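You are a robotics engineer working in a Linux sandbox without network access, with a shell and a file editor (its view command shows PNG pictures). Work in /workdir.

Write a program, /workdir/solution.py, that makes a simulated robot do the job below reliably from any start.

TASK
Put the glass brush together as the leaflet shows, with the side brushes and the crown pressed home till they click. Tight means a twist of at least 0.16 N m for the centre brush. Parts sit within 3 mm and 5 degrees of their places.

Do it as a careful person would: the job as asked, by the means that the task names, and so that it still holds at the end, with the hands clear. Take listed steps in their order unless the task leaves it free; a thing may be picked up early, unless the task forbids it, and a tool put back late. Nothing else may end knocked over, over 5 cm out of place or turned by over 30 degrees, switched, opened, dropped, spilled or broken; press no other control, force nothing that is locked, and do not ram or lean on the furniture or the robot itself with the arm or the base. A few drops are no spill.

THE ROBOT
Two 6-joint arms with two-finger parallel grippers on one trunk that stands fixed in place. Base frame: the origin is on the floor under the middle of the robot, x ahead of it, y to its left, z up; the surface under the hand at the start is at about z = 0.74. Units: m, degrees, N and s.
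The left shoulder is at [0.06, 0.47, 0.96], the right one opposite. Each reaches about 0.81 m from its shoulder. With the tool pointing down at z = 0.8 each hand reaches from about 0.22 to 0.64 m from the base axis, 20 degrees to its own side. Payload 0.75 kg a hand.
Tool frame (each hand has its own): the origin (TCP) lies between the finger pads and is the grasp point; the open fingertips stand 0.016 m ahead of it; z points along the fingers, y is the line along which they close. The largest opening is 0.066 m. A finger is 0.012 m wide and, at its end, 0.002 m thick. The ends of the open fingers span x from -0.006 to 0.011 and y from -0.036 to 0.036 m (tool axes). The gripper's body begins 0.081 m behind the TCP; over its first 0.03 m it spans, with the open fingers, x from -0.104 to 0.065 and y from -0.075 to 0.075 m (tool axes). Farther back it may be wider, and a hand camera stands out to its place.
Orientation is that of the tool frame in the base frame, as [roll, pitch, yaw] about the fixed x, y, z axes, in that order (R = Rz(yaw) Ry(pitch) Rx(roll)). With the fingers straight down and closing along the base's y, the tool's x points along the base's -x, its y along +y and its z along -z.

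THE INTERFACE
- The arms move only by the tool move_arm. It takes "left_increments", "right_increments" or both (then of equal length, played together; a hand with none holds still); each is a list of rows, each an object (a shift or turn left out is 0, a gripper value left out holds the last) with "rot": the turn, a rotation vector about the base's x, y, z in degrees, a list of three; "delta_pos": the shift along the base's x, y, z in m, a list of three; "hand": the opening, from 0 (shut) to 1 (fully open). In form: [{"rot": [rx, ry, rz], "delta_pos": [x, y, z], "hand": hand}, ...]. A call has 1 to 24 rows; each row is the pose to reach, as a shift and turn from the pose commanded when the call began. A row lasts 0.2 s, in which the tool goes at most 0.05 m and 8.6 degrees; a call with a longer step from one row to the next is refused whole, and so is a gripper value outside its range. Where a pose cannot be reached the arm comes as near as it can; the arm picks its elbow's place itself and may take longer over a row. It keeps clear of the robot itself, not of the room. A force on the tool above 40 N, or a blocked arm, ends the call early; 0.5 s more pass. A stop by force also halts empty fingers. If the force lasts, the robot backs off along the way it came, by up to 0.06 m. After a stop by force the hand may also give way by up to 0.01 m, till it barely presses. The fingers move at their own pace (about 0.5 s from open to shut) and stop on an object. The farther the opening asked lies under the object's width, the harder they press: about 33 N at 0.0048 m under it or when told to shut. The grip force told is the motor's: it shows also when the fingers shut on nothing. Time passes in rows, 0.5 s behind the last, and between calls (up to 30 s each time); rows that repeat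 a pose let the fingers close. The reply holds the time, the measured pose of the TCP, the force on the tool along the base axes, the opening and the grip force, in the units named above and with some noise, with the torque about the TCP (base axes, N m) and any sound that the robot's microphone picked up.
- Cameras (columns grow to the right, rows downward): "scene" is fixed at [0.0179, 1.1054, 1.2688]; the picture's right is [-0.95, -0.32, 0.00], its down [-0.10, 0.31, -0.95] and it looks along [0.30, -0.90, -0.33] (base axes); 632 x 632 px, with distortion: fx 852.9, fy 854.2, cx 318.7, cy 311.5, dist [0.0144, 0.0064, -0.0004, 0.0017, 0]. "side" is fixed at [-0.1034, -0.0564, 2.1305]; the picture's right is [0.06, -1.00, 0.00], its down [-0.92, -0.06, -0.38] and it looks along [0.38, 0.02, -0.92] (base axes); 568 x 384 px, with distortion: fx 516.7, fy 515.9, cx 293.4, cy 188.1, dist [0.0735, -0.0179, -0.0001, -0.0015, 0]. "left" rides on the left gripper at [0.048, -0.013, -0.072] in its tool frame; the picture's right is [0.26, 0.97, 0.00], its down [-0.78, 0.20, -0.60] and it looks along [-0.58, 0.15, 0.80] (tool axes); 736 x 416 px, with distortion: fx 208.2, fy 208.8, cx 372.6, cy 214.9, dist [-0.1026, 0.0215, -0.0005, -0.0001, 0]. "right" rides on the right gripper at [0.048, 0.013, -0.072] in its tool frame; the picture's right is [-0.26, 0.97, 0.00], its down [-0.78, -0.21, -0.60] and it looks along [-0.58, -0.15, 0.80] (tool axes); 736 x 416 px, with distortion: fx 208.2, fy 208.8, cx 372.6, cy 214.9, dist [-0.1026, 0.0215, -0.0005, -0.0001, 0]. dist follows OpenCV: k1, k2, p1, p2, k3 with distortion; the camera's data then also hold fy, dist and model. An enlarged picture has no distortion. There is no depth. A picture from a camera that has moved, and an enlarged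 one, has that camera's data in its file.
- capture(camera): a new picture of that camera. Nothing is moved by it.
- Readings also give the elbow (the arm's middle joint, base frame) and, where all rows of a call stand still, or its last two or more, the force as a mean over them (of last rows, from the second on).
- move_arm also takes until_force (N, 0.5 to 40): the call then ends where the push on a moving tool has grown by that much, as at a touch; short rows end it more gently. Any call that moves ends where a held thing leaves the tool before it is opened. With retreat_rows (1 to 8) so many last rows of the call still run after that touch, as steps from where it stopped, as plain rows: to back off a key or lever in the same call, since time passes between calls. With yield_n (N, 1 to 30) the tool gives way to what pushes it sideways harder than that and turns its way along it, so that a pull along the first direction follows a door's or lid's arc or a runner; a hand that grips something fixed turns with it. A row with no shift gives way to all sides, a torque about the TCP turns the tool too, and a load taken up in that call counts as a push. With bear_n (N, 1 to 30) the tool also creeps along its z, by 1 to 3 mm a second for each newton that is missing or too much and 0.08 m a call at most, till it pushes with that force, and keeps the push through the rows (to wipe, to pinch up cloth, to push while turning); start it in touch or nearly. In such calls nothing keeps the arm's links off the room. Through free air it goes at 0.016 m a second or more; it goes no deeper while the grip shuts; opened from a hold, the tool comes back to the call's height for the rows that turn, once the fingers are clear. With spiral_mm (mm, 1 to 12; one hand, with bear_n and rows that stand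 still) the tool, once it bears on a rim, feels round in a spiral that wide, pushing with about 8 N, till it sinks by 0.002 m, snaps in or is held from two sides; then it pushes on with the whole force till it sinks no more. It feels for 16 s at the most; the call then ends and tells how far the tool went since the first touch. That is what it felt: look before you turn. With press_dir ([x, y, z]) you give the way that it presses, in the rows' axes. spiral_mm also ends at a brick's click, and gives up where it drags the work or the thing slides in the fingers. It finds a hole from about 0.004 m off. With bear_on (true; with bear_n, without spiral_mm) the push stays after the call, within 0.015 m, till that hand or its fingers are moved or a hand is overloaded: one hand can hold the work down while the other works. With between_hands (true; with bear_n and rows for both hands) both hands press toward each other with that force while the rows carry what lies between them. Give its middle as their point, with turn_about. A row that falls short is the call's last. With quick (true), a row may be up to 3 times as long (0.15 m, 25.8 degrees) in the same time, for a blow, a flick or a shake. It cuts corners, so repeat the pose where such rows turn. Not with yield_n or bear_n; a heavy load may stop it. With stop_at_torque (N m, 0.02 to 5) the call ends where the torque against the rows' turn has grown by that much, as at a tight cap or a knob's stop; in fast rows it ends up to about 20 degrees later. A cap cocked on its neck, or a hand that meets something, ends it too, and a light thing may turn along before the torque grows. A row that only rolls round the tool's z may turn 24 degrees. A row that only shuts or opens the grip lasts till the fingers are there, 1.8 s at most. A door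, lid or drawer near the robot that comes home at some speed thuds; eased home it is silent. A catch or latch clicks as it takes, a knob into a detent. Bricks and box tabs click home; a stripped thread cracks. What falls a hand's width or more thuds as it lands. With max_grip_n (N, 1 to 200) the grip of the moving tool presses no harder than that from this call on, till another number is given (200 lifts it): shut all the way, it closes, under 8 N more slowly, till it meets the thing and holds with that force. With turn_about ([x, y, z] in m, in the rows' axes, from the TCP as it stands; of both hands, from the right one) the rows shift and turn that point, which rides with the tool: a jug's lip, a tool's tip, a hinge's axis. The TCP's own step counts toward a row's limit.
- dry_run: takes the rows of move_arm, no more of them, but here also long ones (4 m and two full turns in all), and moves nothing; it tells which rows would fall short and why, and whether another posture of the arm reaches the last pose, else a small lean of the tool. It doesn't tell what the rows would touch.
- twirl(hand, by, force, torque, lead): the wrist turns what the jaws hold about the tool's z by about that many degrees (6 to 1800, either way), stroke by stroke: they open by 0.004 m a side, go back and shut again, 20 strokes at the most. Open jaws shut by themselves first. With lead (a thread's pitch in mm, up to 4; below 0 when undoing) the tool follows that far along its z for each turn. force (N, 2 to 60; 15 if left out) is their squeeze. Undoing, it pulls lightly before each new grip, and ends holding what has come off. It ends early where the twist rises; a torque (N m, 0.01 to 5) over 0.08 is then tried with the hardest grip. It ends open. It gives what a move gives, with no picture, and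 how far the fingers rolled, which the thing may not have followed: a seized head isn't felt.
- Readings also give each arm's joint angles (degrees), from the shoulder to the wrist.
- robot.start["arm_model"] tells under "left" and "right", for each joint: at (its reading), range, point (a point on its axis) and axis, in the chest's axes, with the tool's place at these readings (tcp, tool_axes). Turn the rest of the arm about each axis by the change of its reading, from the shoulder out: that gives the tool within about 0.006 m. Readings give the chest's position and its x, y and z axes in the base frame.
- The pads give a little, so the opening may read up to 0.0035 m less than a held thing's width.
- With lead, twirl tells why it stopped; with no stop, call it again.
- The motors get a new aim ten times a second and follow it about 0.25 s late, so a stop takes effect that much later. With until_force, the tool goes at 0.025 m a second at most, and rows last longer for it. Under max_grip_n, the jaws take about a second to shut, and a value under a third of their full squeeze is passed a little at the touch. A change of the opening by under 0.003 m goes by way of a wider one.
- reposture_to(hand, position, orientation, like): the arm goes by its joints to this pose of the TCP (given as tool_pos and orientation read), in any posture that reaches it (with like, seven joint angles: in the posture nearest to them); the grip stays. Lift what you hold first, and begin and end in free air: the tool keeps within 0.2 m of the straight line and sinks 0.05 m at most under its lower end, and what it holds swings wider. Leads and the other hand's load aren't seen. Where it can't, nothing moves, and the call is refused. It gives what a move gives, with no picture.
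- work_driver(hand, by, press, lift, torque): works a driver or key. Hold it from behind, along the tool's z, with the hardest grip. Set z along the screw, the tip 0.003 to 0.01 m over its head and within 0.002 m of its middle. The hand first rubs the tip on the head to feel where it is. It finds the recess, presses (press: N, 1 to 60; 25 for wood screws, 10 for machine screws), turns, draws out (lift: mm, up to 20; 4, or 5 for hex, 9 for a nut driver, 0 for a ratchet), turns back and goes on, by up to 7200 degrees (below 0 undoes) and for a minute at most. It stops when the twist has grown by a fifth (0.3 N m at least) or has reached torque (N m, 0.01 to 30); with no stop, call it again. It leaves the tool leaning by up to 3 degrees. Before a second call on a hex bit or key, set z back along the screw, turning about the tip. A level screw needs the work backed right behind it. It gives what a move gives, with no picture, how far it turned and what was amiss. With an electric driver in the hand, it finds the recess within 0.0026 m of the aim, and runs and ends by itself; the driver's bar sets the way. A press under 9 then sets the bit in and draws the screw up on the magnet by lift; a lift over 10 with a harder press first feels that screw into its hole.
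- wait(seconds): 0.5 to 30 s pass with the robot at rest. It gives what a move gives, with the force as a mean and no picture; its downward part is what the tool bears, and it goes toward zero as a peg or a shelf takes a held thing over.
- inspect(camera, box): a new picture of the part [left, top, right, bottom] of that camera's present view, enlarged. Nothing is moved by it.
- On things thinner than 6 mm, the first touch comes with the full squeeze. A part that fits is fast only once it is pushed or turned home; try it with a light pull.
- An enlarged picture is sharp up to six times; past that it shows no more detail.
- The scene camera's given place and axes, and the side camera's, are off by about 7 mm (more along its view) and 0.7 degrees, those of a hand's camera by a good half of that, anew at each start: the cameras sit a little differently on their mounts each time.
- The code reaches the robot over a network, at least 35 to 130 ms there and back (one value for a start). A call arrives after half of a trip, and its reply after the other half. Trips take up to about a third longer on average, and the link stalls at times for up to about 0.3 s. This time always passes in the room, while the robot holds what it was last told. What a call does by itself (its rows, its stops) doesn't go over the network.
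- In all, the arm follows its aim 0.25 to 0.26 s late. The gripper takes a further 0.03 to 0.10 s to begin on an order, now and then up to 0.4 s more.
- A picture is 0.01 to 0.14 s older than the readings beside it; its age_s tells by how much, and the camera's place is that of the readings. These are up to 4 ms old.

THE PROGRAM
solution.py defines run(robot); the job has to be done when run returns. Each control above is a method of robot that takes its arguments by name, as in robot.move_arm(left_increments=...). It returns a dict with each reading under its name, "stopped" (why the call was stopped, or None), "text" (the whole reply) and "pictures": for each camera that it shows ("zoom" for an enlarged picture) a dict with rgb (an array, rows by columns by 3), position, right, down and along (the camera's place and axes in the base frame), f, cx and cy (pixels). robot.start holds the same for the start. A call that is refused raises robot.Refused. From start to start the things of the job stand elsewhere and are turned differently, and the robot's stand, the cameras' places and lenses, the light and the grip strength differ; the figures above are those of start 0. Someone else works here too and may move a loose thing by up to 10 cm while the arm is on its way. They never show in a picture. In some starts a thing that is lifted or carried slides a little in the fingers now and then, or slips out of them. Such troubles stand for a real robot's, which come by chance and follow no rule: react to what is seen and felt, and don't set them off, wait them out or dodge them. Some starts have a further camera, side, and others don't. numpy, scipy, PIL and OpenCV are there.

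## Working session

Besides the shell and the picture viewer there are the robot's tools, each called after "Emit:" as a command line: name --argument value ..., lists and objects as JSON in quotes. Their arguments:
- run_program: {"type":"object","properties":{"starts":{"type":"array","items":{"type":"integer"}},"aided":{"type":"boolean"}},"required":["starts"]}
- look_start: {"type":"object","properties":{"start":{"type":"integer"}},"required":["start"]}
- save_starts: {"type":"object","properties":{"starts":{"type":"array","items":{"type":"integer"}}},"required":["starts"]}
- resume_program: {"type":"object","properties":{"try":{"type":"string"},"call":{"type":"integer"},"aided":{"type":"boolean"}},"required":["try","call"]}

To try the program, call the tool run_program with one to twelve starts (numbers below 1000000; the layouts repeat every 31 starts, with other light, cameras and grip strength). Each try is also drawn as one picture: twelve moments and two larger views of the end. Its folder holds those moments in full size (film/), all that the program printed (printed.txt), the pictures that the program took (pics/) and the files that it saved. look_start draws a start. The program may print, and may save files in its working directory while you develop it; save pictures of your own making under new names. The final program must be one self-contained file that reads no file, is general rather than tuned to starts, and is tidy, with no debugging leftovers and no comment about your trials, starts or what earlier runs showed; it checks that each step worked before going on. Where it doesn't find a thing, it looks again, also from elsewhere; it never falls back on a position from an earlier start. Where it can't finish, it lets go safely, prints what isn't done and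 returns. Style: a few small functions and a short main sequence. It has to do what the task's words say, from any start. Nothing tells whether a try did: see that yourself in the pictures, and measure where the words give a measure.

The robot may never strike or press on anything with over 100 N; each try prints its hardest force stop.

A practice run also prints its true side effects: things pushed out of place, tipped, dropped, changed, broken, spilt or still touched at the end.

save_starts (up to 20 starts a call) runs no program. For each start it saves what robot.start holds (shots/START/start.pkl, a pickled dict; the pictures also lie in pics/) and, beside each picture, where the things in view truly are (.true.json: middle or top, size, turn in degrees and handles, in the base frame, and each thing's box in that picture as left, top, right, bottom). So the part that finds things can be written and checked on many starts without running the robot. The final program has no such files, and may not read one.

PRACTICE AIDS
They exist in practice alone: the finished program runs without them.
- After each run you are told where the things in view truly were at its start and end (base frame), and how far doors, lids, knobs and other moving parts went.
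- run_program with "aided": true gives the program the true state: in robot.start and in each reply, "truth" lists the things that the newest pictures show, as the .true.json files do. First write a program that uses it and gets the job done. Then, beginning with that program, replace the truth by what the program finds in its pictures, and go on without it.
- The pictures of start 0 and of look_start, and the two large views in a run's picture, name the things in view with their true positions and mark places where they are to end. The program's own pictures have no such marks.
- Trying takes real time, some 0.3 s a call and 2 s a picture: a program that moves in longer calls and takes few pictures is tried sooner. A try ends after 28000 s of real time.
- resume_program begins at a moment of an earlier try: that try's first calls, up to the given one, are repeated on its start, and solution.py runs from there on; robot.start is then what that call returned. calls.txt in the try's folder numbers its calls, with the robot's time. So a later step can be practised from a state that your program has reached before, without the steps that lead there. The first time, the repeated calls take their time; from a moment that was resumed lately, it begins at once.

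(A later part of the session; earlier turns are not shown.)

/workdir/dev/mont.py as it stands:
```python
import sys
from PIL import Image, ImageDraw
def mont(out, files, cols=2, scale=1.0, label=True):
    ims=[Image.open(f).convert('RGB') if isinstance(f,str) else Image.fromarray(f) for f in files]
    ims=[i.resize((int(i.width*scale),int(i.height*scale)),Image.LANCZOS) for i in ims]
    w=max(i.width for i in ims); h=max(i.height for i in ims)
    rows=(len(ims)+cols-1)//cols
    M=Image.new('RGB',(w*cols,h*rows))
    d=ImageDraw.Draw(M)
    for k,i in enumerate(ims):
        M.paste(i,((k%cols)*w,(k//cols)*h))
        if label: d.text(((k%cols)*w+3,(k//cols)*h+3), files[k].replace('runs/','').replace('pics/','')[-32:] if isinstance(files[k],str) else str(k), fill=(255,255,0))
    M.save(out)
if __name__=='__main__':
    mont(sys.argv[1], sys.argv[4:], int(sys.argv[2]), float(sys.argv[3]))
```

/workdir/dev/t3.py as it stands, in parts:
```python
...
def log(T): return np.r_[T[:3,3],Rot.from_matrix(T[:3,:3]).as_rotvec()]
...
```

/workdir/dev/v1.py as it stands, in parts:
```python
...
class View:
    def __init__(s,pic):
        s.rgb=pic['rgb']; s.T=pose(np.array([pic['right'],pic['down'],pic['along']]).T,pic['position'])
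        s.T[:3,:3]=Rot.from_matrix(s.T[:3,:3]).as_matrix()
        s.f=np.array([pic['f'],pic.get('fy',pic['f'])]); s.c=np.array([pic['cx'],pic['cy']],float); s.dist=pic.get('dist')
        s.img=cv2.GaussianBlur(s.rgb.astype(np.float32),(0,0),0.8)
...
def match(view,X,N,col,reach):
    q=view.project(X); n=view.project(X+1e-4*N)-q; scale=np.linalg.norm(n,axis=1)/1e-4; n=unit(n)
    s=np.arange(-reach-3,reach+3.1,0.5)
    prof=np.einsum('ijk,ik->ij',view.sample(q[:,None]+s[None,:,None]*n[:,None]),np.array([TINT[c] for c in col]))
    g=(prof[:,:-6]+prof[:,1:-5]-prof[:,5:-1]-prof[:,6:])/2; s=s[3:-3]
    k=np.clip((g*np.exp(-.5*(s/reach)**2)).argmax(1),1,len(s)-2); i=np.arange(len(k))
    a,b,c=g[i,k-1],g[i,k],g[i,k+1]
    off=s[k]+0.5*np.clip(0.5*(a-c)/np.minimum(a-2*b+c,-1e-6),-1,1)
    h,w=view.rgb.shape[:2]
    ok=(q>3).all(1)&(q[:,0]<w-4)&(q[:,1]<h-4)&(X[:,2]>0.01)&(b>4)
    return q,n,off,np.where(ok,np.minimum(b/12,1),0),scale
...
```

```bash
cd /workdir; mkdir -p src; cat > src/a_geom.py <<'E'
"""Put the glass brush together: centre brush, crown, red and blue side brushes, guide ring.

The arms first calibrate themselves on the brush base. Every part is then found by fitting its
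outline to the hand cameras' pictures, taken and carried along a collision-free path, measured
in the hand, set in its place and checked there.
"""
import itertools

import cv2
import numpy as np
from scipy.optimize import least_squares
from scipy.spatial.transform import Rotation

MM, DEG = 1e-3, np.pi / 180
TABLE = 0.74
UP = np.array([0.0, 0.0, 1.0])
inv, norm = np.linalg.inv, np.linalg.norm


class Trouble(Exception):
    """A step did not work out."""


# ---------------------------------------------------------------- geometry

def unit(v):
    return np.asarray(v, float) / (norm(v, axis=-1, keepdims=True) + 1e-12)


def pose(rotation=np.eye(3), position=(0, 0, 0)):
    T = np.eye(4)
    T[:3, :3], T[:3, 3] = rotation, position
    return T


def shift(x=0.0, y=0.0, z=0.0):
    return pose(position=(x, y, z))


def turn(axis, angle):
    """Rotations about 'x', 'y' or 'z' by an angle or by an array of angles."""
    i, j = {'x': (1, 2), 'y': (2, 0), 'z': (0, 1)}[axis]
    T = np.zeros(np.shape(angle) + (4, 4)) + np.eye(4)
    T[..., i, i] = T[..., j, j] = np.cos(angle)
    T[..., j, i] = np.sin(angle)
    T[..., i, j] = -np.sin(angle)
    return T


def twist(x):
    return pose(Rotation.from_rotvec(x[3:]).as_matrix(), x[:3])


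def untwist(T):
    return np.r_[T[:3, 3], Rotation.from_matrix(T[:3, :3]).as_rotvec()]


def apply(T, points):
    moved = np.atleast_2d(points) @ np.swapaxes(T[..., :3, :3], -1, -2) + T[..., None, :3, 3]
    return moved[..., 0, :] if np.ndim(points) == 1 else moved


def along(T, z):
    """The point at height z on the axis of a pose."""
    return T[..., :3, 3] + z * T[..., :3, 2]


def angle_between(a, b):
    return np.arccos(np.clip(unit(a) @ unit(b), -1, 1))


def swing(a, b):
    """The shortest rotation that takes direction a to direction b."""
    return twist(np.r_[0, 0, 0, unit(np.cross(a, b)) * angle_between(a, b)])


# ---------------------------------------------------------------- the parts' shapes

def solid(colour, z0, z1, r0, r1=None, xy=(0, 0), bore=0, rough=0.1):
    """A cone or tube along z, given in mm; rough is how ragged its outline is."""
    return colour, np.array([*xy, z0, z1, r0, r0 if r1 is None else r1, bore, rough]) * MM


def side_brush(colour):
    return [solid(colour, 0, 1.5, 4.3, 5.8), solid(colour, 1.5, 16, 5.8), solid(colour, 16, 21, 11.5),
            solid(colour, 21, 26, 11.5, 6), solid(colour, 26, 120, 6), solid(colour, 31, 111, 22.8, rough=0.7),
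            solid(colour, 120, 138, 9), solid(colour, 138, 153, 4.5), solid(colour, 153, 158, 4.5, 2)]


SOCKETS = [(58 * np.cos(a), 58 * np.sin(a)) for a in np.arange(4) * np.pi / 2]
SOCKET_COLOURS = ['red', 'blue', 'red', 'blue']
SHAPES = {
    'base': [solid('black', 9, 17.2, 85), solid('black', 17.2, 20.6, 85, 75)]
    + [solid(colour, 20.6, 38, 13, xy=xy) for colour, xy in zip(SOCKET_COLOURS, SOCKETS)],
    'centre brush': [solid('grey', 0, 20, 12), solid('grey', 20, 140, 8), solid('green', 35, 130, 26.8, rough=0.7),
                     solid('grey', 140, 163, 14, rough=0.5), solid('grey', 163, 174, 5)],
    'crown': [solid('yellow', 0, 14, 15), solid('yellow', 14, 19.5, 15, 12.5),
              solid('yellow', 19.5, 31.5, 11.5, 19, rough=0.7), solid('yellow', 31.5, 37, 19, 8, rough=0.7)],
    'red brush': side_brush('red'),
    'blue brush': side_brush('blue'),
    'guide ring': [solid('orange', 0, 12, 62, bore=54)]
    + [solid('orange', 0, 12, 9.5, xy=xy, bore=5.3) for xy in SOCKETS],
}
E
cat > src/b_vision.py <<'E'


# ---------------------------------------------------------------- pictures

TINTS = {'red': (1, -.5, -.5), 'blue': (-.7, -.3, 1), 'green': (-.6, 1, -.4), 'yellow': (.5, .5, -1),
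         'orange': (1, 0, -1), 'black': (-.33, -.33, -.33), 'grey': (.33, .33, .33)}
HUES = {'red': (-20, 13), 'orange': (13, 38), 'yellow': (38, 72), 'green': (85, 165), 'blue': (198, 255)}


class View:
    """A picture with its camera: told is the pose as read, pose the calibrated one."""

    def __init__(self, picture):
        axes = np.array([picture['right'], picture['down'], picture['along']]).T
        self.told = self.pose = pose(Rotation.from_matrix(axes).as_matrix(), picture['position'])
        self.focal = np.array([picture['f'], picture.get('fy', picture['f'])])
        self.centre = np.array([picture['cx'], picture['cy']], float)
        self.lens = picture.get('dist', (0, 0))[:2]
        image = cv2.GaussianBlur(picture['rgb'].astype(np.float32), (0, 0), 0.8)
        pixels = image.reshape(-1, 3)[::7]
        grey = pixels[(pixels.max(1) < 240) & (pixels.min(1) > 40) & (pixels.min(1) > 0.7 * pixels.max(1))]
        if len(grey) > 100:
            image *= np.median(grey.mean(1, keepdims=True) / grey, axis=0)
        self.image, self.size = image, np.array(image.shape[1::-1])
        self.hidden = np.zeros(image.shape[:2], np.uint8)

    def stretch(self, x):
        r2 = (x ** 2).sum(-1, keepdims=True)
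        return 1 + self.lens[0] * r2 + self.lens[1] * r2 ** 2

    def pixels(self, points):
        X = (points - self.pose[:3, 3]) @ self.pose[:3, :3]
        x = np.clip(X[..., :2] / np.maximum(X[..., 2:], 1e-4), -5, 5)
        return x * self.stretch(x) * self.focal + self.centre

    def rays(self, pixels):
        x = bent = (np.asarray(pixels, float) - self.centre) / self.focal
        for _ in range(20):
            x = bent / self.stretch(x)
        return np.concatenate([x, np.ones_like(x[..., :1])], -1) @ self.pose[:3, :3].T

    def on_level(self, pixels, z):
        rays = self.rays(pixels)
        return self.pose[:3, 3] + rays * (z - self.pose[2, 3]) / np.minimum(rays[..., 2:], -1e-3)

    def lookup(self, mask, pixels):
        u = np.clip(np.rint(pixels), 0, self.size - 1).astype(int)
        return mask[u[..., 1], u[..., 0]]

    def shows(self, pixels):
        return ((pixels > 2) & (pixels < self.size - 3)).all(-1) & (self.lookup(self.hidden, pixels) == 0)

    def mask(self, colour):
        hue, saturation, value = cv2.split(cv2.cvtColor(self.image, cv2.COLOR_RGB2HSV))
        hue = (hue + 20) % 360 - 20
        return (saturation > 0.4) & (saturation * value > 9) & (hue >= HUES[colour][0]) & (hue < HUES[colour][1])


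def first_hit(size, eye, rays):
    """How far along each ray a solid is met (infinite where it is missed)."""
    x, y, z0, z1, r0, r1, bore, _ = size
    dz = np.where(abs(rays[:, 2]) < 1e-9, 1e-9, rays[:, 2])
    t0, t1 = np.sort([(z0 - eye[2]) / dz, (z1 - eye[2]) / dz], axis=0)
    t0, slope, o = np.maximum(t0, 0), (r1 - r0) / (z1 - z0), eye[:2] - (x, y)
    r_eye = r0 + slope * (eye[2] - z0)
    a = (rays[:, :2] ** 2).sum(1) - (slope * dz) ** 2
    b, c = rays[:, :2] @ o - r_eye * slope * dz, o @ o - r_eye ** 2
    wall = (-b - np.sqrt(np.maximum(b * b - a * c, 0))) / np.where(abs(a) < 1e-12, 1e-12, a)
    wall = np.where((b * b > a * c) & (wall >= t0) & (wall <= t1), wall, np.inf)
    t = np.where(a * t0 ** 2 + 2 * b * t0 + c <= 0, t0, wall)
    through = np.maximum(norm(o + rays[:, :2] * t0[:, None], axis=1), norm(o + rays[:, :2] * t1[:, None], axis=1))
    return np.where((t1 > 0) & (through >= bore), t, np.inf)


def edges(size, eye, step=2 * MM):
    """Points on a solid's rims and flanks as seen from the eye, with their tangents."""
    x, y, z0, z1, r0, r1, bore, _ = size
    for z, r in [(z0, r0), (z1, r1)] + [(z0, bore), (z1, bore)] * bool(bore):
        a = np.linspace(0, 2 * np.pi, int(np.clip(2 * np.pi * r / step, 16, 120)), endpoint=False)
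        yield np.c_[x + r * np.cos(a), y + r * np.sin(a), z + 0 * a, -np.sin(a), np.cos(a), 0 * a]
    o = eye[:2] - (x, y)
    cosine = (r0 + (r1 - r0) / (z1 - z0) * (eye[2] - z0)) / (norm(o) + 1e-9)
    for side in (-1, 1) * bool(abs(cosine) < 1):
        a = np.arctan2(o[1], o[0]) + side * np.arccos(cosine)
        foot, head = (np.array([x + r * np.cos(a), y + r * np.sin(a), z]) for r, z in [(r0, z0), (r1, z1)])
        n = max(2, int((z1 - z0) / step))
        yield np.c_[foot + (np.arange(n)[:, None] + 0.5) / n * (head - foot), np.tile(head - foot, (n, 1))]


def outline(shape, eye):
    """Where a shape's colours end as seen from the eye: points, outward normals and their solids."""
    found = [np.vstack(list(edges(size, eye))) for _, size in shape]
    owner = np.repeat(np.arange(len(shape)), [len(f) for f in found])
    points, tangents = np.hsplit(np.vstack(found), 2)
    normals = unit(np.cross(tangents, points - eye))
    depth = np.array([[first_hit(size, eye, points + side * 0.4 * MM * normals - eye) for _, size in shape]
                      + [np.full(len(points), 9.0)] for side in (-1, 1)])
    flip = depth[1].argmin(0) == owner
    inner, outer = np.where(flip, depth[::-1], depth)
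    colours = np.array([colour for colour, _ in shape] + [''])
    keep = (inner.argmin(0) == owner) & (colours[outer.argmin(0)] != colours[owner]) & (outer.min(0) > 0.99)
    return points[keep], np.where(flip[:, None], -normals, normals)[keep], owner[keep]


def match_outline(view, shape, T, reach, others):
    """Seeks the picture's edge beside each outline point: rows of gradient, offset, spread, weight."""
    points, normals, owner = outline(shape, apply(inv(T), view.pose[:3, 3]))
    world = apply(T, points)
    pixels = view.pixels(world)
    seen = view.shows(pixels)
    for other, place in others:
        eye, targets = apply(inv(place), view.pose[:3, 3]), apply(inv(place), world)
        for _, size in other:
            seen &= first_hit(size, eye, targets - eye) > 0.98
    if not seen.any():
        return np.zeros((0, 9))
    points, normals, owner, world, pixels = (a[seen] for a in (points, normals, owner, world, pixels))
    across = (view.pixels(apply(T, points + 0.1 * MM * normals)) - pixels) / (0.1 * MM)
    scale, rough = norm(across, axis=1), np.array([size[7] for _, size in shape])[owner]
    span = np.maximum(reach + 2 * rough, 3 / scale)
    steps = np.linspace(-1.5, 1.5, 61)
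    line = (pixels[:, None] + steps[:, None] * (across * span[:, None])[:, None]).astype(np.float32)
    rgb = cv2.remap(view.image, line[..., 0], line[..., 1], cv2.INTER_LINEAR, borderMode=cv2.BORDER_REPLICATE)
    colours = np.array([colour for colour, _ in shape])[owner]
    tint = np.einsum('ijk,ik->ij', rgb, np.array([TINTS[c] for c in colours]))
    light = rgb.mean(2)
    vivid = np.isin(colours, list(HUES))[:, None]
    tint = tint / (np.where(vivid, light, light.mean(1, keepdims=True)) + 40)
    kernel = -steps[20:41] * np.exp(-0.5 * (steps[20:41] / 0.2) ** 2)
    drop = np.lib.stride_tricks.sliding_window_view(tint, 21, axis=1) @ (2 * kernel / abs(kernel).sum())
    drop[colours == 'grey'] = abs(drop[colours == 'grey'])
    k = np.clip((drop * np.exp(-0.5 * steps[10:51] ** 2)).argmax(1), 1, 39)
    before, peak, after = (drop[np.arange(len(k)), k + i] for i in (-1, 0, 1))
    fine = np.clip(0.5 * (before - after) / np.minimum(before - 2 * peak + after, -1e-9), -1, 1)
    offset = (steps[10 + k] + 0.05 * fine) * span
    weight = np.clip(peak / 0.08 - 0.4, 0, 1) * view.shows(pixels + across * offset[:, None])
    return np.c_[normals, np.cross(points, normals), offset, np.hypot(rough, 0.4 / scale), weight]


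class Fit:
    """A shape's pose fitted to pictures; slack says how freely it may leave the guess (mm, degrees)."""

    def __init__(self, views, shape, guess, slack, reach=6, others=()):
        self.pose, prior = guess, np.diag(1 / (np.array(slack) * np.repeat([MM, DEG], 3)) ** 2)
        for span in np.r_[np.geomspace(reach, 1, int(2 + 2 * np.log2(reach))), 0.6, 0.6] * MM:
            rows = np.vstack([match_outline(view, shape, self.pose, span, others) for view in views])
            J, (offset, spread, weight), x = rows[:, :6], rows[:, 6:].T, np.zeros(6)
            spread = np.maximum(spread, span / 5)
            for _ in range(5):
                agree = weight / (1 + ((J @ x - offset) / (2.5 * spread)) ** 2) ** 2
                self.information = J.T @ (J * (agree / spread ** 2)[:, None]) / 4 + prior
                pull = J.T @ (agree * offset / spread ** 2) / 4 - prior @ untwist(inv(guess) @ self.pose)
                x = np.linalg.solve(self.information, pull)
            self.pose = self.pose @ twist(x)
        self.support, self.score = agree.sum(), agree.sum() / max(len(agree), 20)

    def doubt(self, z):
        """The spread (m) of the point at height z on the shape's axis, across that axis."""
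        J = np.array([[1, 0, 0, 0, z, 0], [0, 1, 0, -z, 0, 0]])
        return np.sqrt(np.linalg.eigvalsh(J @ inv(self.information) @ J.T).max())


def socket_blobs(view):
    for colour in ('red', 'blue'):
        _, _, stats, middles = cv2.connectedComponentsWithStats(view.mask(colour).astype(np.uint8))
        for area, pixel in zip(stats[1:, 4], middles[1:]):
            place = view.on_level(pixel, TABLE + 32 * MM)
            depth = apply(inv(view.pose), place)[2]
            if 12 * MM < np.sqrt(area) * depth / view.focal[0] < 45 * MM:
                yield colour, complex(*place[:2]), pixel


def find_base(view):
    """Fits the base to one picture by its red and blue sockets; the camera's pose may be rough."""
    blobs, best = list(socket_blobs(view)), None
    for (one, a, _), (other, b, _), side in itertools.product(blobs, blobs, (1, -1)):
        if (one, other) != ('red', 'blue') or not 60 * MM < abs(b - a) < 105 * MM:
            continue
        spoke = (b - a) / complex(-1, side)
        places = [a - spoke + spoke * 1j ** k for k in range(4)]
        pairs = [(np.r_[SOCKETS[k], 31] * MM, pixel) for k in range(4) for colour, place, pixel in blobs
                 if colour == SOCKET_COLOURS[k] and abs(place - places[k]) < 16 * MM]
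        if len(pairs) < 3:
            continue
        points, pixels = map(np.array, zip(*pairs))
        guess = shift((a - spoke).real, (a - spoke).imag, TABLE) @ turn('z', np.angle(spoke))
        x = least_squares(lambda x: np.r_[(view.pixels(apply(guess @ twist(x), points)) - pixels).ravel(),
                                          30 * x[3:5]], np.zeros(6)).x
        fit = Fit([view], SHAPES['base'], guess @ twist(x), (30, 30, 30, 8, 8, 20))
        if fit.score > (best.score if best else 0.45) and fit.support > 80:
            best = fit
        if best and best.score > 0.6:
            break
    return best
E
cat > dev/lib.py <<'E'
import glob,os
exec(''.join(open(f).read() for f in sorted(glob.glob('/workdir/src/*.py'))))
np.set_printoptions(precision=2,suppress=True,linewidth=170)
import pickle,sys,time
from mont import mont
exec(open('/workdir/dev/draw.py').read())
E
cat > dev/draw.py <<'E'
def draw(view,items,s=1):
    im=(255*(np.clip(view.image,0,255)/255)**0.8).astype(np.uint8)
    im[view.hidden>0]=im[view.hidden>0]//2+np.array([0,20,40],np.uint8)
    im=cv2.resize(im,None,fx=s,fy=s,interpolation=cv2.INTER_CUBIC)
    for shape,T in items:
        P,N,K=outline(shape,apply(inv(T),view.pose[:3,3]))
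        for q in view.pixels(apply(T,P)):
            cv2.circle(im,tuple(int(round(((a+.5)*s-.5)*8)) for a in np.clip(q,-1e4,1e4)),7,(0,255,255),-1,cv2.LINE_AA,3)
    return im
E
cat > dev/t2.py <<'E'
from lib import *
import v1
out=[]
for s in range(3):
    t=time.time(); sc=[]
    for l in pickle.load(open(f'runs/005_start{s}/log.pkl','rb')):
        if l['tag']!='cal': continue
        v=View(l['pic']); b=find_base(v); sc.append(b.score if b else 0)
        if b: out.append(dict(start=s,side=l['cam'],C=inv(v.pose)@b.pose,Tc=v.pose,read=l['read'],H=b.information))
    print(s,np.array(sc),time.time()-t)
pickle.dump(out,open('dev/cal.pkl','wb'))
E
python3 dev/t2.py; sed -i "s/^for opts in .*/for opts in (['d','B','X'],):/" dev/t3.py; python3 dev/t3.py
```

```text
0 [0.78 0.79 0.7  0.7  0.77 0.78 0.75 0.79 0.74 0.76 0.57 0.68 0.7  0.64 0.77 0.76 0.69 0.78 0.76 0.6  0.74 0.6  0.64 0.72 0.7  0.51 0.71 0.73 0.75 0.74 0.7  0.76 0.78
 0.63 0.69 0.6 ] 3.7583558559417725
1 [0.77 0.78 0.73 0.74 0.77 0.77 0.76 0.77 0.67 0.71 0.72 0.67 0.76 0.78 0.73 0.79 0.56 0.76 0.74 0.71 0.56 0.72 0.69 0.71 0.61 0.76 0.65 0.72 0.5  0.63 0.58 0.56 0.74
 0.73 0.67 0.47] 4.7120280265808105
2 [0.8  0.81 0.67 0.8  0.8  0.79 0.79 0.8  0.81 0.76 0.8  0.8  0.82 0.8  0.82 0.82 0.79 0.83 0.74 0.8  0.69 0.57 0.74 0.61 0.59 0.76 0.82 0.82 0.76 0.72 0.83 0.8  0.81
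 0.75 0.73 0.56] 4.780793190002441
['d', 'B', 'X']
  0 l rms [0.18, 0.27, 0.48, 0.24, 0.2, 0.05] d[ 0.1  0.9 -0.3 -1.5  1.1 -0.1] B[ 4.4  5.2 -4.5 -0.8 -0.5  0.1] X[-1.3 -0.3 -0.1  0.   0.1  0.1]
  0 r rms [0.19, 0.4, 0.37, 0.19, 0.1, 0.07] d[ 0.6  0.5 -0.2 -4.6 -1.5 -2.7] B[-7.8  3.6 -6.3  0.1 -0.6  0.6] X[-1.  -0.1 -4.5  0.2  0.  -0. ]
  1 l rms [0.44, 0.41, 0.54, 0.22, 0.2, 0.1] d[ 0.2  1.5 -0.9 -0.4 -0.5  2.6] B[-8.2 -0.6 -5.  -0.6 -0.9  0.2] X[ 1.6 -1.1 -5.8 -0.2 -0.1 -0.1]
  1 r rms [0.42, 0.31, 0.54, 0.19, 0.16, 0.08] d[-0.2  0.9 -0.5  1.6  0.3  0.5] B[ 0.7 -4.8 -5.7  0.5 -0.7 -0.2] X[ 0.4  2.  -2.5 -0.3 -0.  -0. ]
  2 l rms [0.21, 0.21, 0.48, 0.06, 0.11, 0.02] d[-0.4  0.4  0.1  2.7 -0.9 -2.2] B[-2.4 -1.7 -2.4 -0.3 -0.2 -0.4] X[ 3.3  0.1 -5.4  0.1 -0.  -0.1]
  2 r rms [0.26, 0.27, 0.42, 0.15, 0.2, 0.04] d[ 0.   0.4 -0.3 -0.4  2.7  0.5] B[ 7.7  0.3 -2.8  0.2  0.   0. ] X[-3.2  0.6  2.7  0.2  0.   0.1]
```

```bash
cd /workdir; ls -la . src dev runs; cat src/a_geom.py; cat src/b_vision.py
```

```text
.:
total 48
drwxr-xr-x  8 agent agent  4096 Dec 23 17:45 .
drwxr-xr-x 22 root  root   4096 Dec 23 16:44 ..
drwxr-xr-x  2 agent agent  4096 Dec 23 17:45 dev
drwxr-xr-x  2 agent agent  4096 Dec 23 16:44 pics
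drwxr-xr-x 10 agent agent  4096 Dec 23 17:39 runs
drwxr-xr-x 18 agent agent  4096 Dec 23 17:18 shots
-rw-r--r--  1 agent agent 14064 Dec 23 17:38 solution.py
drwxr-xr-x  2 agent agent  4096 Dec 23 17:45 src
drwxr-xr-x  3 agent agent  4096 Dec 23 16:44 start0

dev:
total 492
drwxr-xr-x 2 agent agent   4096 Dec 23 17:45 .
drwxr-xr-x 8 agent agent   4096 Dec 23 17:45 ..
-rw-r--r-- 1 agent agent   2458 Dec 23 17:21 base0.py
-rw-r--r-- 1 agent agent 426493 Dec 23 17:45 cal.pkl
-rw-r--r-- 1 agent agent    495 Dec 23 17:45 draw.py
-rw-r--r-- 1 agent agent    990 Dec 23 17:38 e0.py
-rw-r--r-- 1 agent agent   3022 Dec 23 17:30 e1.py
-rw-r--r-- 1 agent agent   1212 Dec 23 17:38 e2.py
-rw-r--r-- 1 agent agent   1356 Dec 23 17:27 geo.py
-rw-r--r-- 1 agent agent    241 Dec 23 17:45 lib.py
-rw-r--r-- 1 agent agent    801 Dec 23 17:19 mont.py
-rw-r--r-- 1 agent agent   2422 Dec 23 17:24 rect.py
-rw-r--r-- 1 agent agent    680 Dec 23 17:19 summ.py
-rw-r--r-- 1 agent agent   1326 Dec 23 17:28 t1.py
-rw-r--r-- 1 agent agent    454 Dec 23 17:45 t2.py
-rw-r--r-- 1 agent agent   2348 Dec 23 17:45 t3.py
-rw-r--r-- 1 agent agent   9404 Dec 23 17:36 v1.py

runs:
total 40
drwxr-xr-x 10 agent agent 4096 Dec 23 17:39 .
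drwxr-xr-x  8 agent agent 4096 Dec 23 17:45 ..
drwxr-xr-x  4 agent agent 4096 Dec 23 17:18 002_start0
drwxr-xr-x  4 agent agent 4096 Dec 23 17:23 003_start0
drwxr-xr-x  4 agent agent 4096 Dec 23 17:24 004_start0
drwxr-xr-x  4 agent agent 4096 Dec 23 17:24 004_start1
drwxr-xr-x  4 agent agent 4096 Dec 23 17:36 005_start0
drwxr-xr-x  4 agent agent 4096 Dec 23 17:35 005_start1
drwxr-xr-x  4 agent agent 4096 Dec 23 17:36 005_start2
drwxr-xr-x  4 agent agent 4096 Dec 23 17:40 006_start2

src:
total 24
drwxr-xr-x 2 agent agent  4096 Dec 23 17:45 .
drwxr-xr-x 8 agent agent  4096 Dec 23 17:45 ..
-rw-r--r-- 1 agent agent  3664 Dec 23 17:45 a_geom.py
-rw-r--r-- 1 agent agent 10766 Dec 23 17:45 b_vision.py
"""Put the glass brush together: centre brush, crown, red and blue side brushes, guide ring.

The arms first calibrate themselves on the brush base. Every part is then found by fitting its
outline to the hand cameras' pictures, taken and carried along a collision-free path, measured
in the hand, set in its place and checked there.
"""
import itertools

import cv2
import numpy as np
from scipy.optimize import least_squares
from scipy.spatial.transform import Rotation

MM, DEG = 1e-3, np.pi / 180
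TABLE = 0.74
UP = np.array([0.0, 0.0, 1.0])
inv, norm = np.linalg.inv, np.linalg.norm


class Trouble(Exception):
    """A step did not work out."""


# ---------------------------------------------------------------- geometry

def unit(v):
    return np.asarray(v, float) / (norm(v, axis=-1, keepdims=True) + 1e-12)


def pose(rotation=np.eye(3), position=(0, 0, 0)):
    T = np.eye(4)
    T[:3, :3], T[:3, 3] = rotation, position
    return T


def shift(x=0.0, y=0.0, z=0.0):
    return pose(position=(x, y, z))


def turn(axis, angle):
    """Rotations about 'x', 'y' or 'z' by an angle or by an array of angles."""
    i, j = {'x': (1, 2), 'y': (2, 0), 'z': (0, 1)}[axis]
    T = np.zeros(np.shape(angle) + (4, 4)) + np.eye(4)
    T[..., i, i] = T[..., j, j] = np.cos(angle)
    T[..., j, i] = np.sin(angle)
    T[..., i, j] = -np.sin(angle)
    return T


def twist(x):
    return pose(Rotation.from_rotvec(x[3:]).as_matrix(), x[:3])


def untwist(T):
    return np.r_[T[:3, 3], Rotation.from_matrix(T[:3, :3]).as_rotvec()]


def apply(T, points):
    moved = np.atleast_2d(points) @ np.swapaxes(T[..., :3, :3], -1, -2) + T[..., None, :3, 3]
    return moved[..., 0, :] if np.ndim(points) == 1 else moved


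def along(T, z):
    """The point at height z on the axis of a pose."""
    return T[..., :3, 3] + z * T[..., :3, 2]


def angle_between(a, b):
    return np.arccos(np.clip(unit(a) @ unit(b), -1, 1))


def swing(a, b):
    """The shortest rotation that takes direction a to direction b."""
    return twist(np.r_[0, 0, 0, unit(np.cross(a, b)) * angle_between(a, b)])


# ---------------------------------------------------------------- the parts' shapes

def solid(colour, z0, z1, r0, r1=None, xy=(0, 0), bore=0, rough=0.1):
    """A cone or tube along z, given in mm; rough is how ragged its outline is."""
    return colour, np.array([*xy, z0, z1, r0, r0 if r1 is None else r1, bore, rough]) * MM


def side_brush(colour):
    return [solid(colour, 0, 1.5, 4.3, 5.8), solid(colour, 1.5, 16, 5.8), solid(colour, 16, 21, 11.5),
            solid(colour, 21, 26, 11.5, 6), solid(colour, 26, 120, 6), solid(colour, 31, 111, 22.8, rough=0.7),
            solid(colour, 120, 138, 9), solid(colour, 138, 153, 4.5), solid(colour, 153, 158, 4.5, 2)]


SOCKETS = [(58 * np.cos(a), 58 * np.sin(a)) for a in np.arange(4) * np.pi / 2]
SOCKET_COLOURS = ['red', 'blue', 'red', 'blue']
SHAPES = {
    'base': [solid('black', 9, 17.2, 85), solid('black', 17.2, 20.6, 85, 75)]
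    + [solid(colour, 20.6, 38, 13, xy=xy) for colour, xy in zip(SOCKET_COLOURS, SOCKETS)],
    'centre brush': [solid('grey', 0, 20, 12), solid('grey', 20, 140, 8), solid('green', 35, 130, 26.8, rough=0.7),
                     solid('grey', 140, 163, 14, rough=0.5), solid('grey', 163, 174, 5)],
    'crown': [solid('yellow', 0, 14, 15), solid('yellow', 14, 19.5, 15, 12.5),
              solid('yellow', 19.5, 31.5, 11.5, 19, rough=0.7), solid('yellow', 31.5, 37, 19, 8, rough=0.7)],
    'red brush': side_brush('red'),
    'blue brush': side_brush('blue'),
    'guide ring': [solid('orange', 0, 12, 62, bore=54)]
    + [solid('orange', 0, 12, 9.5, xy=xy, bore=5.3) for xy in SOCKETS],
}


# ---------------------------------------------------------------- pictures

TINTS = {'red': (1, -.5, -.5), 'blue': (-.7, -.3, 1), 'green': (-.6, 1, -.4), 'yellow': (.5, .5, -1),
         'orange': (1, 0, -1), 'black': (-.33, -.33, -.33), 'grey': (.33, .33, .33)}
HUES = {'red': (-20, 13), 'orange': (13, 38), 'yellow': (38, 72), 'green': (85, 165), 'blue': (198, 255)}


class View:
    """A picture with its camera: told is the pose as read, pose the calibrated one."""

    def __init__(self, picture):
        axes = np.array([picture['right'], picture['down'], picture['along']]).T
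        self.told = self.pose = pose(Rotation.from_matrix(axes).as_matrix(), picture['position'])
        self.focal = np.array([picture['f'], picture.get('fy', picture['f'])])
        self.centre = np.array([picture['cx'], picture['cy']], float)
        self.lens = picture.get('dist', (0, 0))[:2]
        image = cv2.GaussianBlur(picture['rgb'].astype(np.float32), (0, 0), 0.8)
        pixels = image.reshape(-1, 3)[::7]
        grey = pixels[(pixels.max(1) < 240) & (pixels.min(1) > 40) & (pixels.min(1) > 0.7 * pixels.max(1))]
        if len(grey) > 100:
            image *= np.median(grey.mean(1, keepdims=True) / grey, axis=0)
        self.image, self.size = image, np.array(image.shape[1::-1])
        self.hidden = np.zeros(image.shape[:2], np.uint8)

    def stretch(self, x):
        r2 = (x ** 2).sum(-1, keepdims=True)
        return 1 + self.lens[0] * r2 + self.lens[1] * r2 ** 2

    def pixels(self, points):
        X = (points - self.pose[:3, 3]) @ self.pose[:3, :3]
        x = np.clip(X[..., :2] / np.maximum(X[..., 2:], 1e-4), -5, 5)
        return x * self.stretch(x) * self.focal + self.centre

    def rays(self, pixels):
        x = bent = (np.asarray(pixels, float) - self.centre) / self.focal
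        for _ in range(20):
            x = bent / self.stretch(x)
        return np.concatenate([x, np.ones_like(x[..., :1])], -1) @ self.pose[:3, :3].T

    def on_level(self, pixels, z):
        rays = self.rays(pixels)
        return self.pose[:3, 3] + rays * (z - self.pose[2, 3]) / np.minimum(rays[..., 2:], -1e-3)

    def lookup(self, mask, pixels):
        u = np.clip(np.rint(pixels), 0, self.size - 1).astype(int)
        return mask[u[..., 1], u[..., 0]]

    def shows(self, pixels):
        return ((pixels > 2) & (pixels < self.size - 3)).all(-1) & (self.lookup(self.hidden, pixels) == 0)

    def mask(self, colour):
        hue, saturation, value = cv2.split(cv2.cvtColor(self.image, cv2.COLOR_RGB2HSV))
        hue = (hue + 20) % 360 - 20
        return (saturation > 0.4) & (saturation * value > 9) & (hue >= HUES[colour][0]) & (hue < HUES[colour][1])


def first_hit(size, eye, rays):
    """How far along each ray a solid is met (infinite where it is missed)."""
    x, y, z0, z1, r0, r1, bore, _ = size
    dz = np.where(abs(rays[:, 2]) < 1e-9, 1e-9, rays[:, 2])
    t0, t1 = np.sort([(z0 - eye[2]) / dz, (z1 - eye[2]) / dz], axis=0)
    t0, slope, o = np.maximum(t0, 0), (r1 - r0) / (z1 - z0), eye[:2] - (x, y)
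    r_eye = r0 + slope * (eye[2] - z0)
    a = (rays[:, :2] ** 2).sum(1) - (slope * dz) ** 2
    b, c = rays[:, :2] @ o - r_eye * slope * dz, o @ o - r_eye ** 2
    wall = (-b - np.sqrt(np.maximum(b * b - a * c, 0))) / np.where(abs(a) < 1e-12, 1e-12, a)
    wall = np.where((b * b > a * c) & (wall >= t0) & (wall <= t1), wall, np.inf)
    t = np.where(a * t0 ** 2 + 2 * b * t0 + c <= 0, t0, wall)
    through = np.maximum(norm(o + rays[:, :2] * t0[:, None], axis=1), norm(o + rays[:, :2] * t1[:, None], axis=1))
    return np.where((t1 > 0) & (through >= bore), t, np.inf)


def edges(size, eye, step=2 * MM):
    """Points on a solid's rims and flanks as seen from the eye, with their tangents."""
    x, y, z0, z1, r0, r1, bore, _ = size
    for z, r in [(z0, r0), (z1, r1)] + [(z0, bore), (z1, bore)] * bool(bore):
        a = np.linspace(0, 2 * np.pi, int(np.clip(2 * np.pi * r / step, 16, 120)), endpoint=False)
        yield np.c_[x + r * np.cos(a), y + r * np.sin(a), z + 0 * a, -np.sin(a), np.cos(a), 0 * a]
    o = eye[:2] - (x, y)
    cosine = (r0 + (r1 - r0) / (z1 - z0) * (eye[2] - z0)) / (norm(o) + 1e-9)
    for side in (-1, 1) * bool(abs(cosine) < 1):
        a = np.arctan2(o[1], o[0]) + side * np.arccos(cosine)
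        foot, head = (np.array([x + r * np.cos(a), y + r * np.sin(a), z]) for r, z in [(r0, z0), (r1, z1)])
        n = max(2, int((z1 - z0) / step))
        yield np.c_[foot + (np.arange(n)[:, None] + 0.5) / n * (head - foot), np.tile(head - foot, (n, 1))]


def outline(shape, eye):
    """Where a shape's colours end as seen from the eye: points, outward normals and their solids."""
    found = [np.vstack(list(edges(size, eye))) for _, size in shape]
    owner = np.repeat(np.arange(len(shape)), [len(f) for f in found])
    points, tangents = np.hsplit(np.vstack(found), 2)
    normals = unit(np.cross(tangents, points - eye))
    depth = np.array([[first_hit(size, eye, points + side * 0.4 * MM * normals - eye) for _, size in shape]
                      + [np.full(len(points), 9.0)] for side in (-1, 1)])
    flip = depth[1].argmin(0) == owner
    inner, outer = np.where(flip, depth[::-1], depth)
    colours = np.array([colour for colour, _ in shape] + [''])
    keep = (inner.argmin(0) == owner) & (colours[outer.argmin(0)] != colours[owner]) & (outer.min(0) > 0.99)
    return points[keep], np.where(flip[:, None], -normals, normals)[keep], owner[keep]


def match_outline(view, shape, T, reach, others):
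    """Seeks the picture's edge beside each outline point: rows of gradient, offset, spread, weight."""
    points, normals, owner = outline(shape, apply(inv(T), view.pose[:3, 3]))
    world = apply(T, points)
    pixels = view.pixels(world)
    seen = view.shows(pixels)
    for other, place in others:
        eye, targets = apply(inv(place), view.pose[:3, 3]), apply(inv(place), world)
        for _, size in other:
            seen &= first_hit(size, eye, targets - eye) > 0.98
    if not seen.any():
        return np.zeros((0, 9))
    points, normals, owner, world, pixels = (a[seen] for a in (points, normals, owner, world, pixels))
    across = (view.pixels(apply(T, points + 0.1 * MM * normals)) - pixels) / (0.1 * MM)
    scale, rough = norm(across, axis=1), np.array([size[7] for _, size in shape])[owner]
    span = np.maximum(reach + 2 * rough, 3 / scale)
    steps = np.linspace(-1.5, 1.5, 61)
    line = (pixels[:, None] + steps[:, None] * (across * span[:, None])[:, None]).astype(np.float32)
    rgb = cv2.remap(view.image, line[..., 0], line[..., 1], cv2.INTER_LINEAR, borderMode=cv2.BORDER_REPLICATE)
    colours = np.array([colour for colour, _ in shape])[owner]
    tint = np.einsum('ijk,ik->ij', rgb, np.array([TINTS[c] for c in colours]))
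    light = rgb.mean(2)
    vivid = np.isin(colours, list(HUES))[:, None]
    tint = tint / (np.where(vivid, light, light.mean(1, keepdims=True)) + 40)
    kernel = -steps[20:41] * np.exp(-0.5 * (steps[20:41] / 0.2) ** 2)
    drop = np.lib.stride_tricks.sliding_window_view(tint, 21, axis=1) @ (2 * kernel / abs(kernel).sum())
    drop[colours == 'grey'] = abs(drop[colours == 'grey'])
    k = np.clip((drop * np.exp(-0.5 * steps[10:51] ** 2)).argmax(1), 1, 39)
    before, peak, after = (drop[np.arange(len(k)), k + i] for i in (-1, 0, 1))
    fine = np.clip(0.5 * (before - after) / np.minimum(before - 2 * peak + after, -1e-9), -1, 1)
    offset = (steps[10 + k] + 0.05 * fine) * span
    weight = np.clip(peak / 0.08 - 0.4, 0, 1) * view.shows(pixels + across * offset[:, None])
    return np.c_[normals, np.cross(points, normals), offset, np.hypot(rough, 0.4 / scale), weight]


class Fit:
    """A shape's pose fitted to pictures; slack says how freely it may leave the guess (mm, degrees)."""

    def __init__(self, views, shape, guess, slack, reach=6, others=()):
        self.pose, prior = guess, np.diag(1 / (np.array(slack) * np.repeat([MM, DEG], 3)) ** 2)
        for span in np.r_[np.geomspace(reach, 1, int(2 + 2 * np.log2(reach))), 0.6, 0.6] * MM:
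            rows = np.vstack([match_outline(view, shape, self.pose, span, others) for view in views])
            J, (offset, spread, weight), x = rows[:, :6], rows[:, 6:].T, np.zeros(6)
            spread = np.maximum(spread, span / 5)
            for _ in range(5):
                agree = weight / (1 + ((J @ x - offset) / (2.5 * spread)) ** 2) ** 2
                self.information = J.T @ (J * (agree / spread ** 2)[:, None]) / 4 + prior
                pull = J.T @ (agree * offset / spread ** 2) / 4 - prior @ untwist(inv(guess) @ self.pose)
                x = np.linalg.solve(self.information, pull)
            self.pose = self.pose @ twist(x)
        self.support, self.score = agree.sum(), agree.sum() / max(len(agree), 20)

    def doubt(self, z):
        """The spread (m) of the point at height z on the shape's axis, across that axis."""
        J = np.array([[1, 0, 0, 0, z, 0], [0, 1, 0, -z, 0, 0]])
        return np.sqrt(np.linalg.eigvalsh(J @ inv(self.information) @ J.T).max())


def socket_blobs(view):
    for colour in ('red', 'blue'):
        _, _, stats, middles = cv2.connectedComponentsWithStats(view.mask(colour).astype(np.uint8))
        for area, pixel in zip(stats[1:, 4], middles[1:]):
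            place = view.on_level(pixel, TABLE + 32 * MM)
            depth = apply(inv(view.pose), place)[2]
            if 12 * MM < np.sqrt(area) * depth / view.focal[0] < 45 * MM:
                yield colour, complex(*place[:2]), pixel


def find_base(view):
    """Fits the base to one picture by its red and blue sockets; the camera's pose may be rough."""
    blobs, best = list(socket_blobs(view)), None
    for (one, a, _), (other, b, _), side in itertools.product(blobs, blobs, (1, -1)):
        if (one, other) != ('red', 'blue') or not 60 * MM < abs(b - a) < 105 * MM:
            continue
        spoke = (b - a) / complex(-1, side)
        places = [a - spoke + spoke * 1j ** k for k in range(4)]
        pairs = [(np.r_[SOCKETS[k], 31] * MM, pixel) for k in range(4) for colour, place, pixel in blobs
                 if colour == SOCKET_COLOURS[k] and abs(place - places[k]) < 16 * MM]
        if len(pairs) < 3:
            continue
        points, pixels = map(np.array, zip(*pairs))
        guess = shift((a - spoke).real, (a - spoke).imag, TABLE) @ turn('z', np.angle(spoke))
        x = least_squares(lambda x: np.r_[(view.pixels(apply(guess @ twist(x), points)) - pixels).ravel(),
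                                          30 * x[3:5]], np.zeros(6)).x
        fit = Fit([view], SHAPES['base'], guess @ twist(x), (30, 30, 30, 8, 8, 20))
        if fit.score > (best.score if best else 0.45) and fit.support > 80:
            best = fit
        if best and best.score > 0.6:
            break
    return best
```

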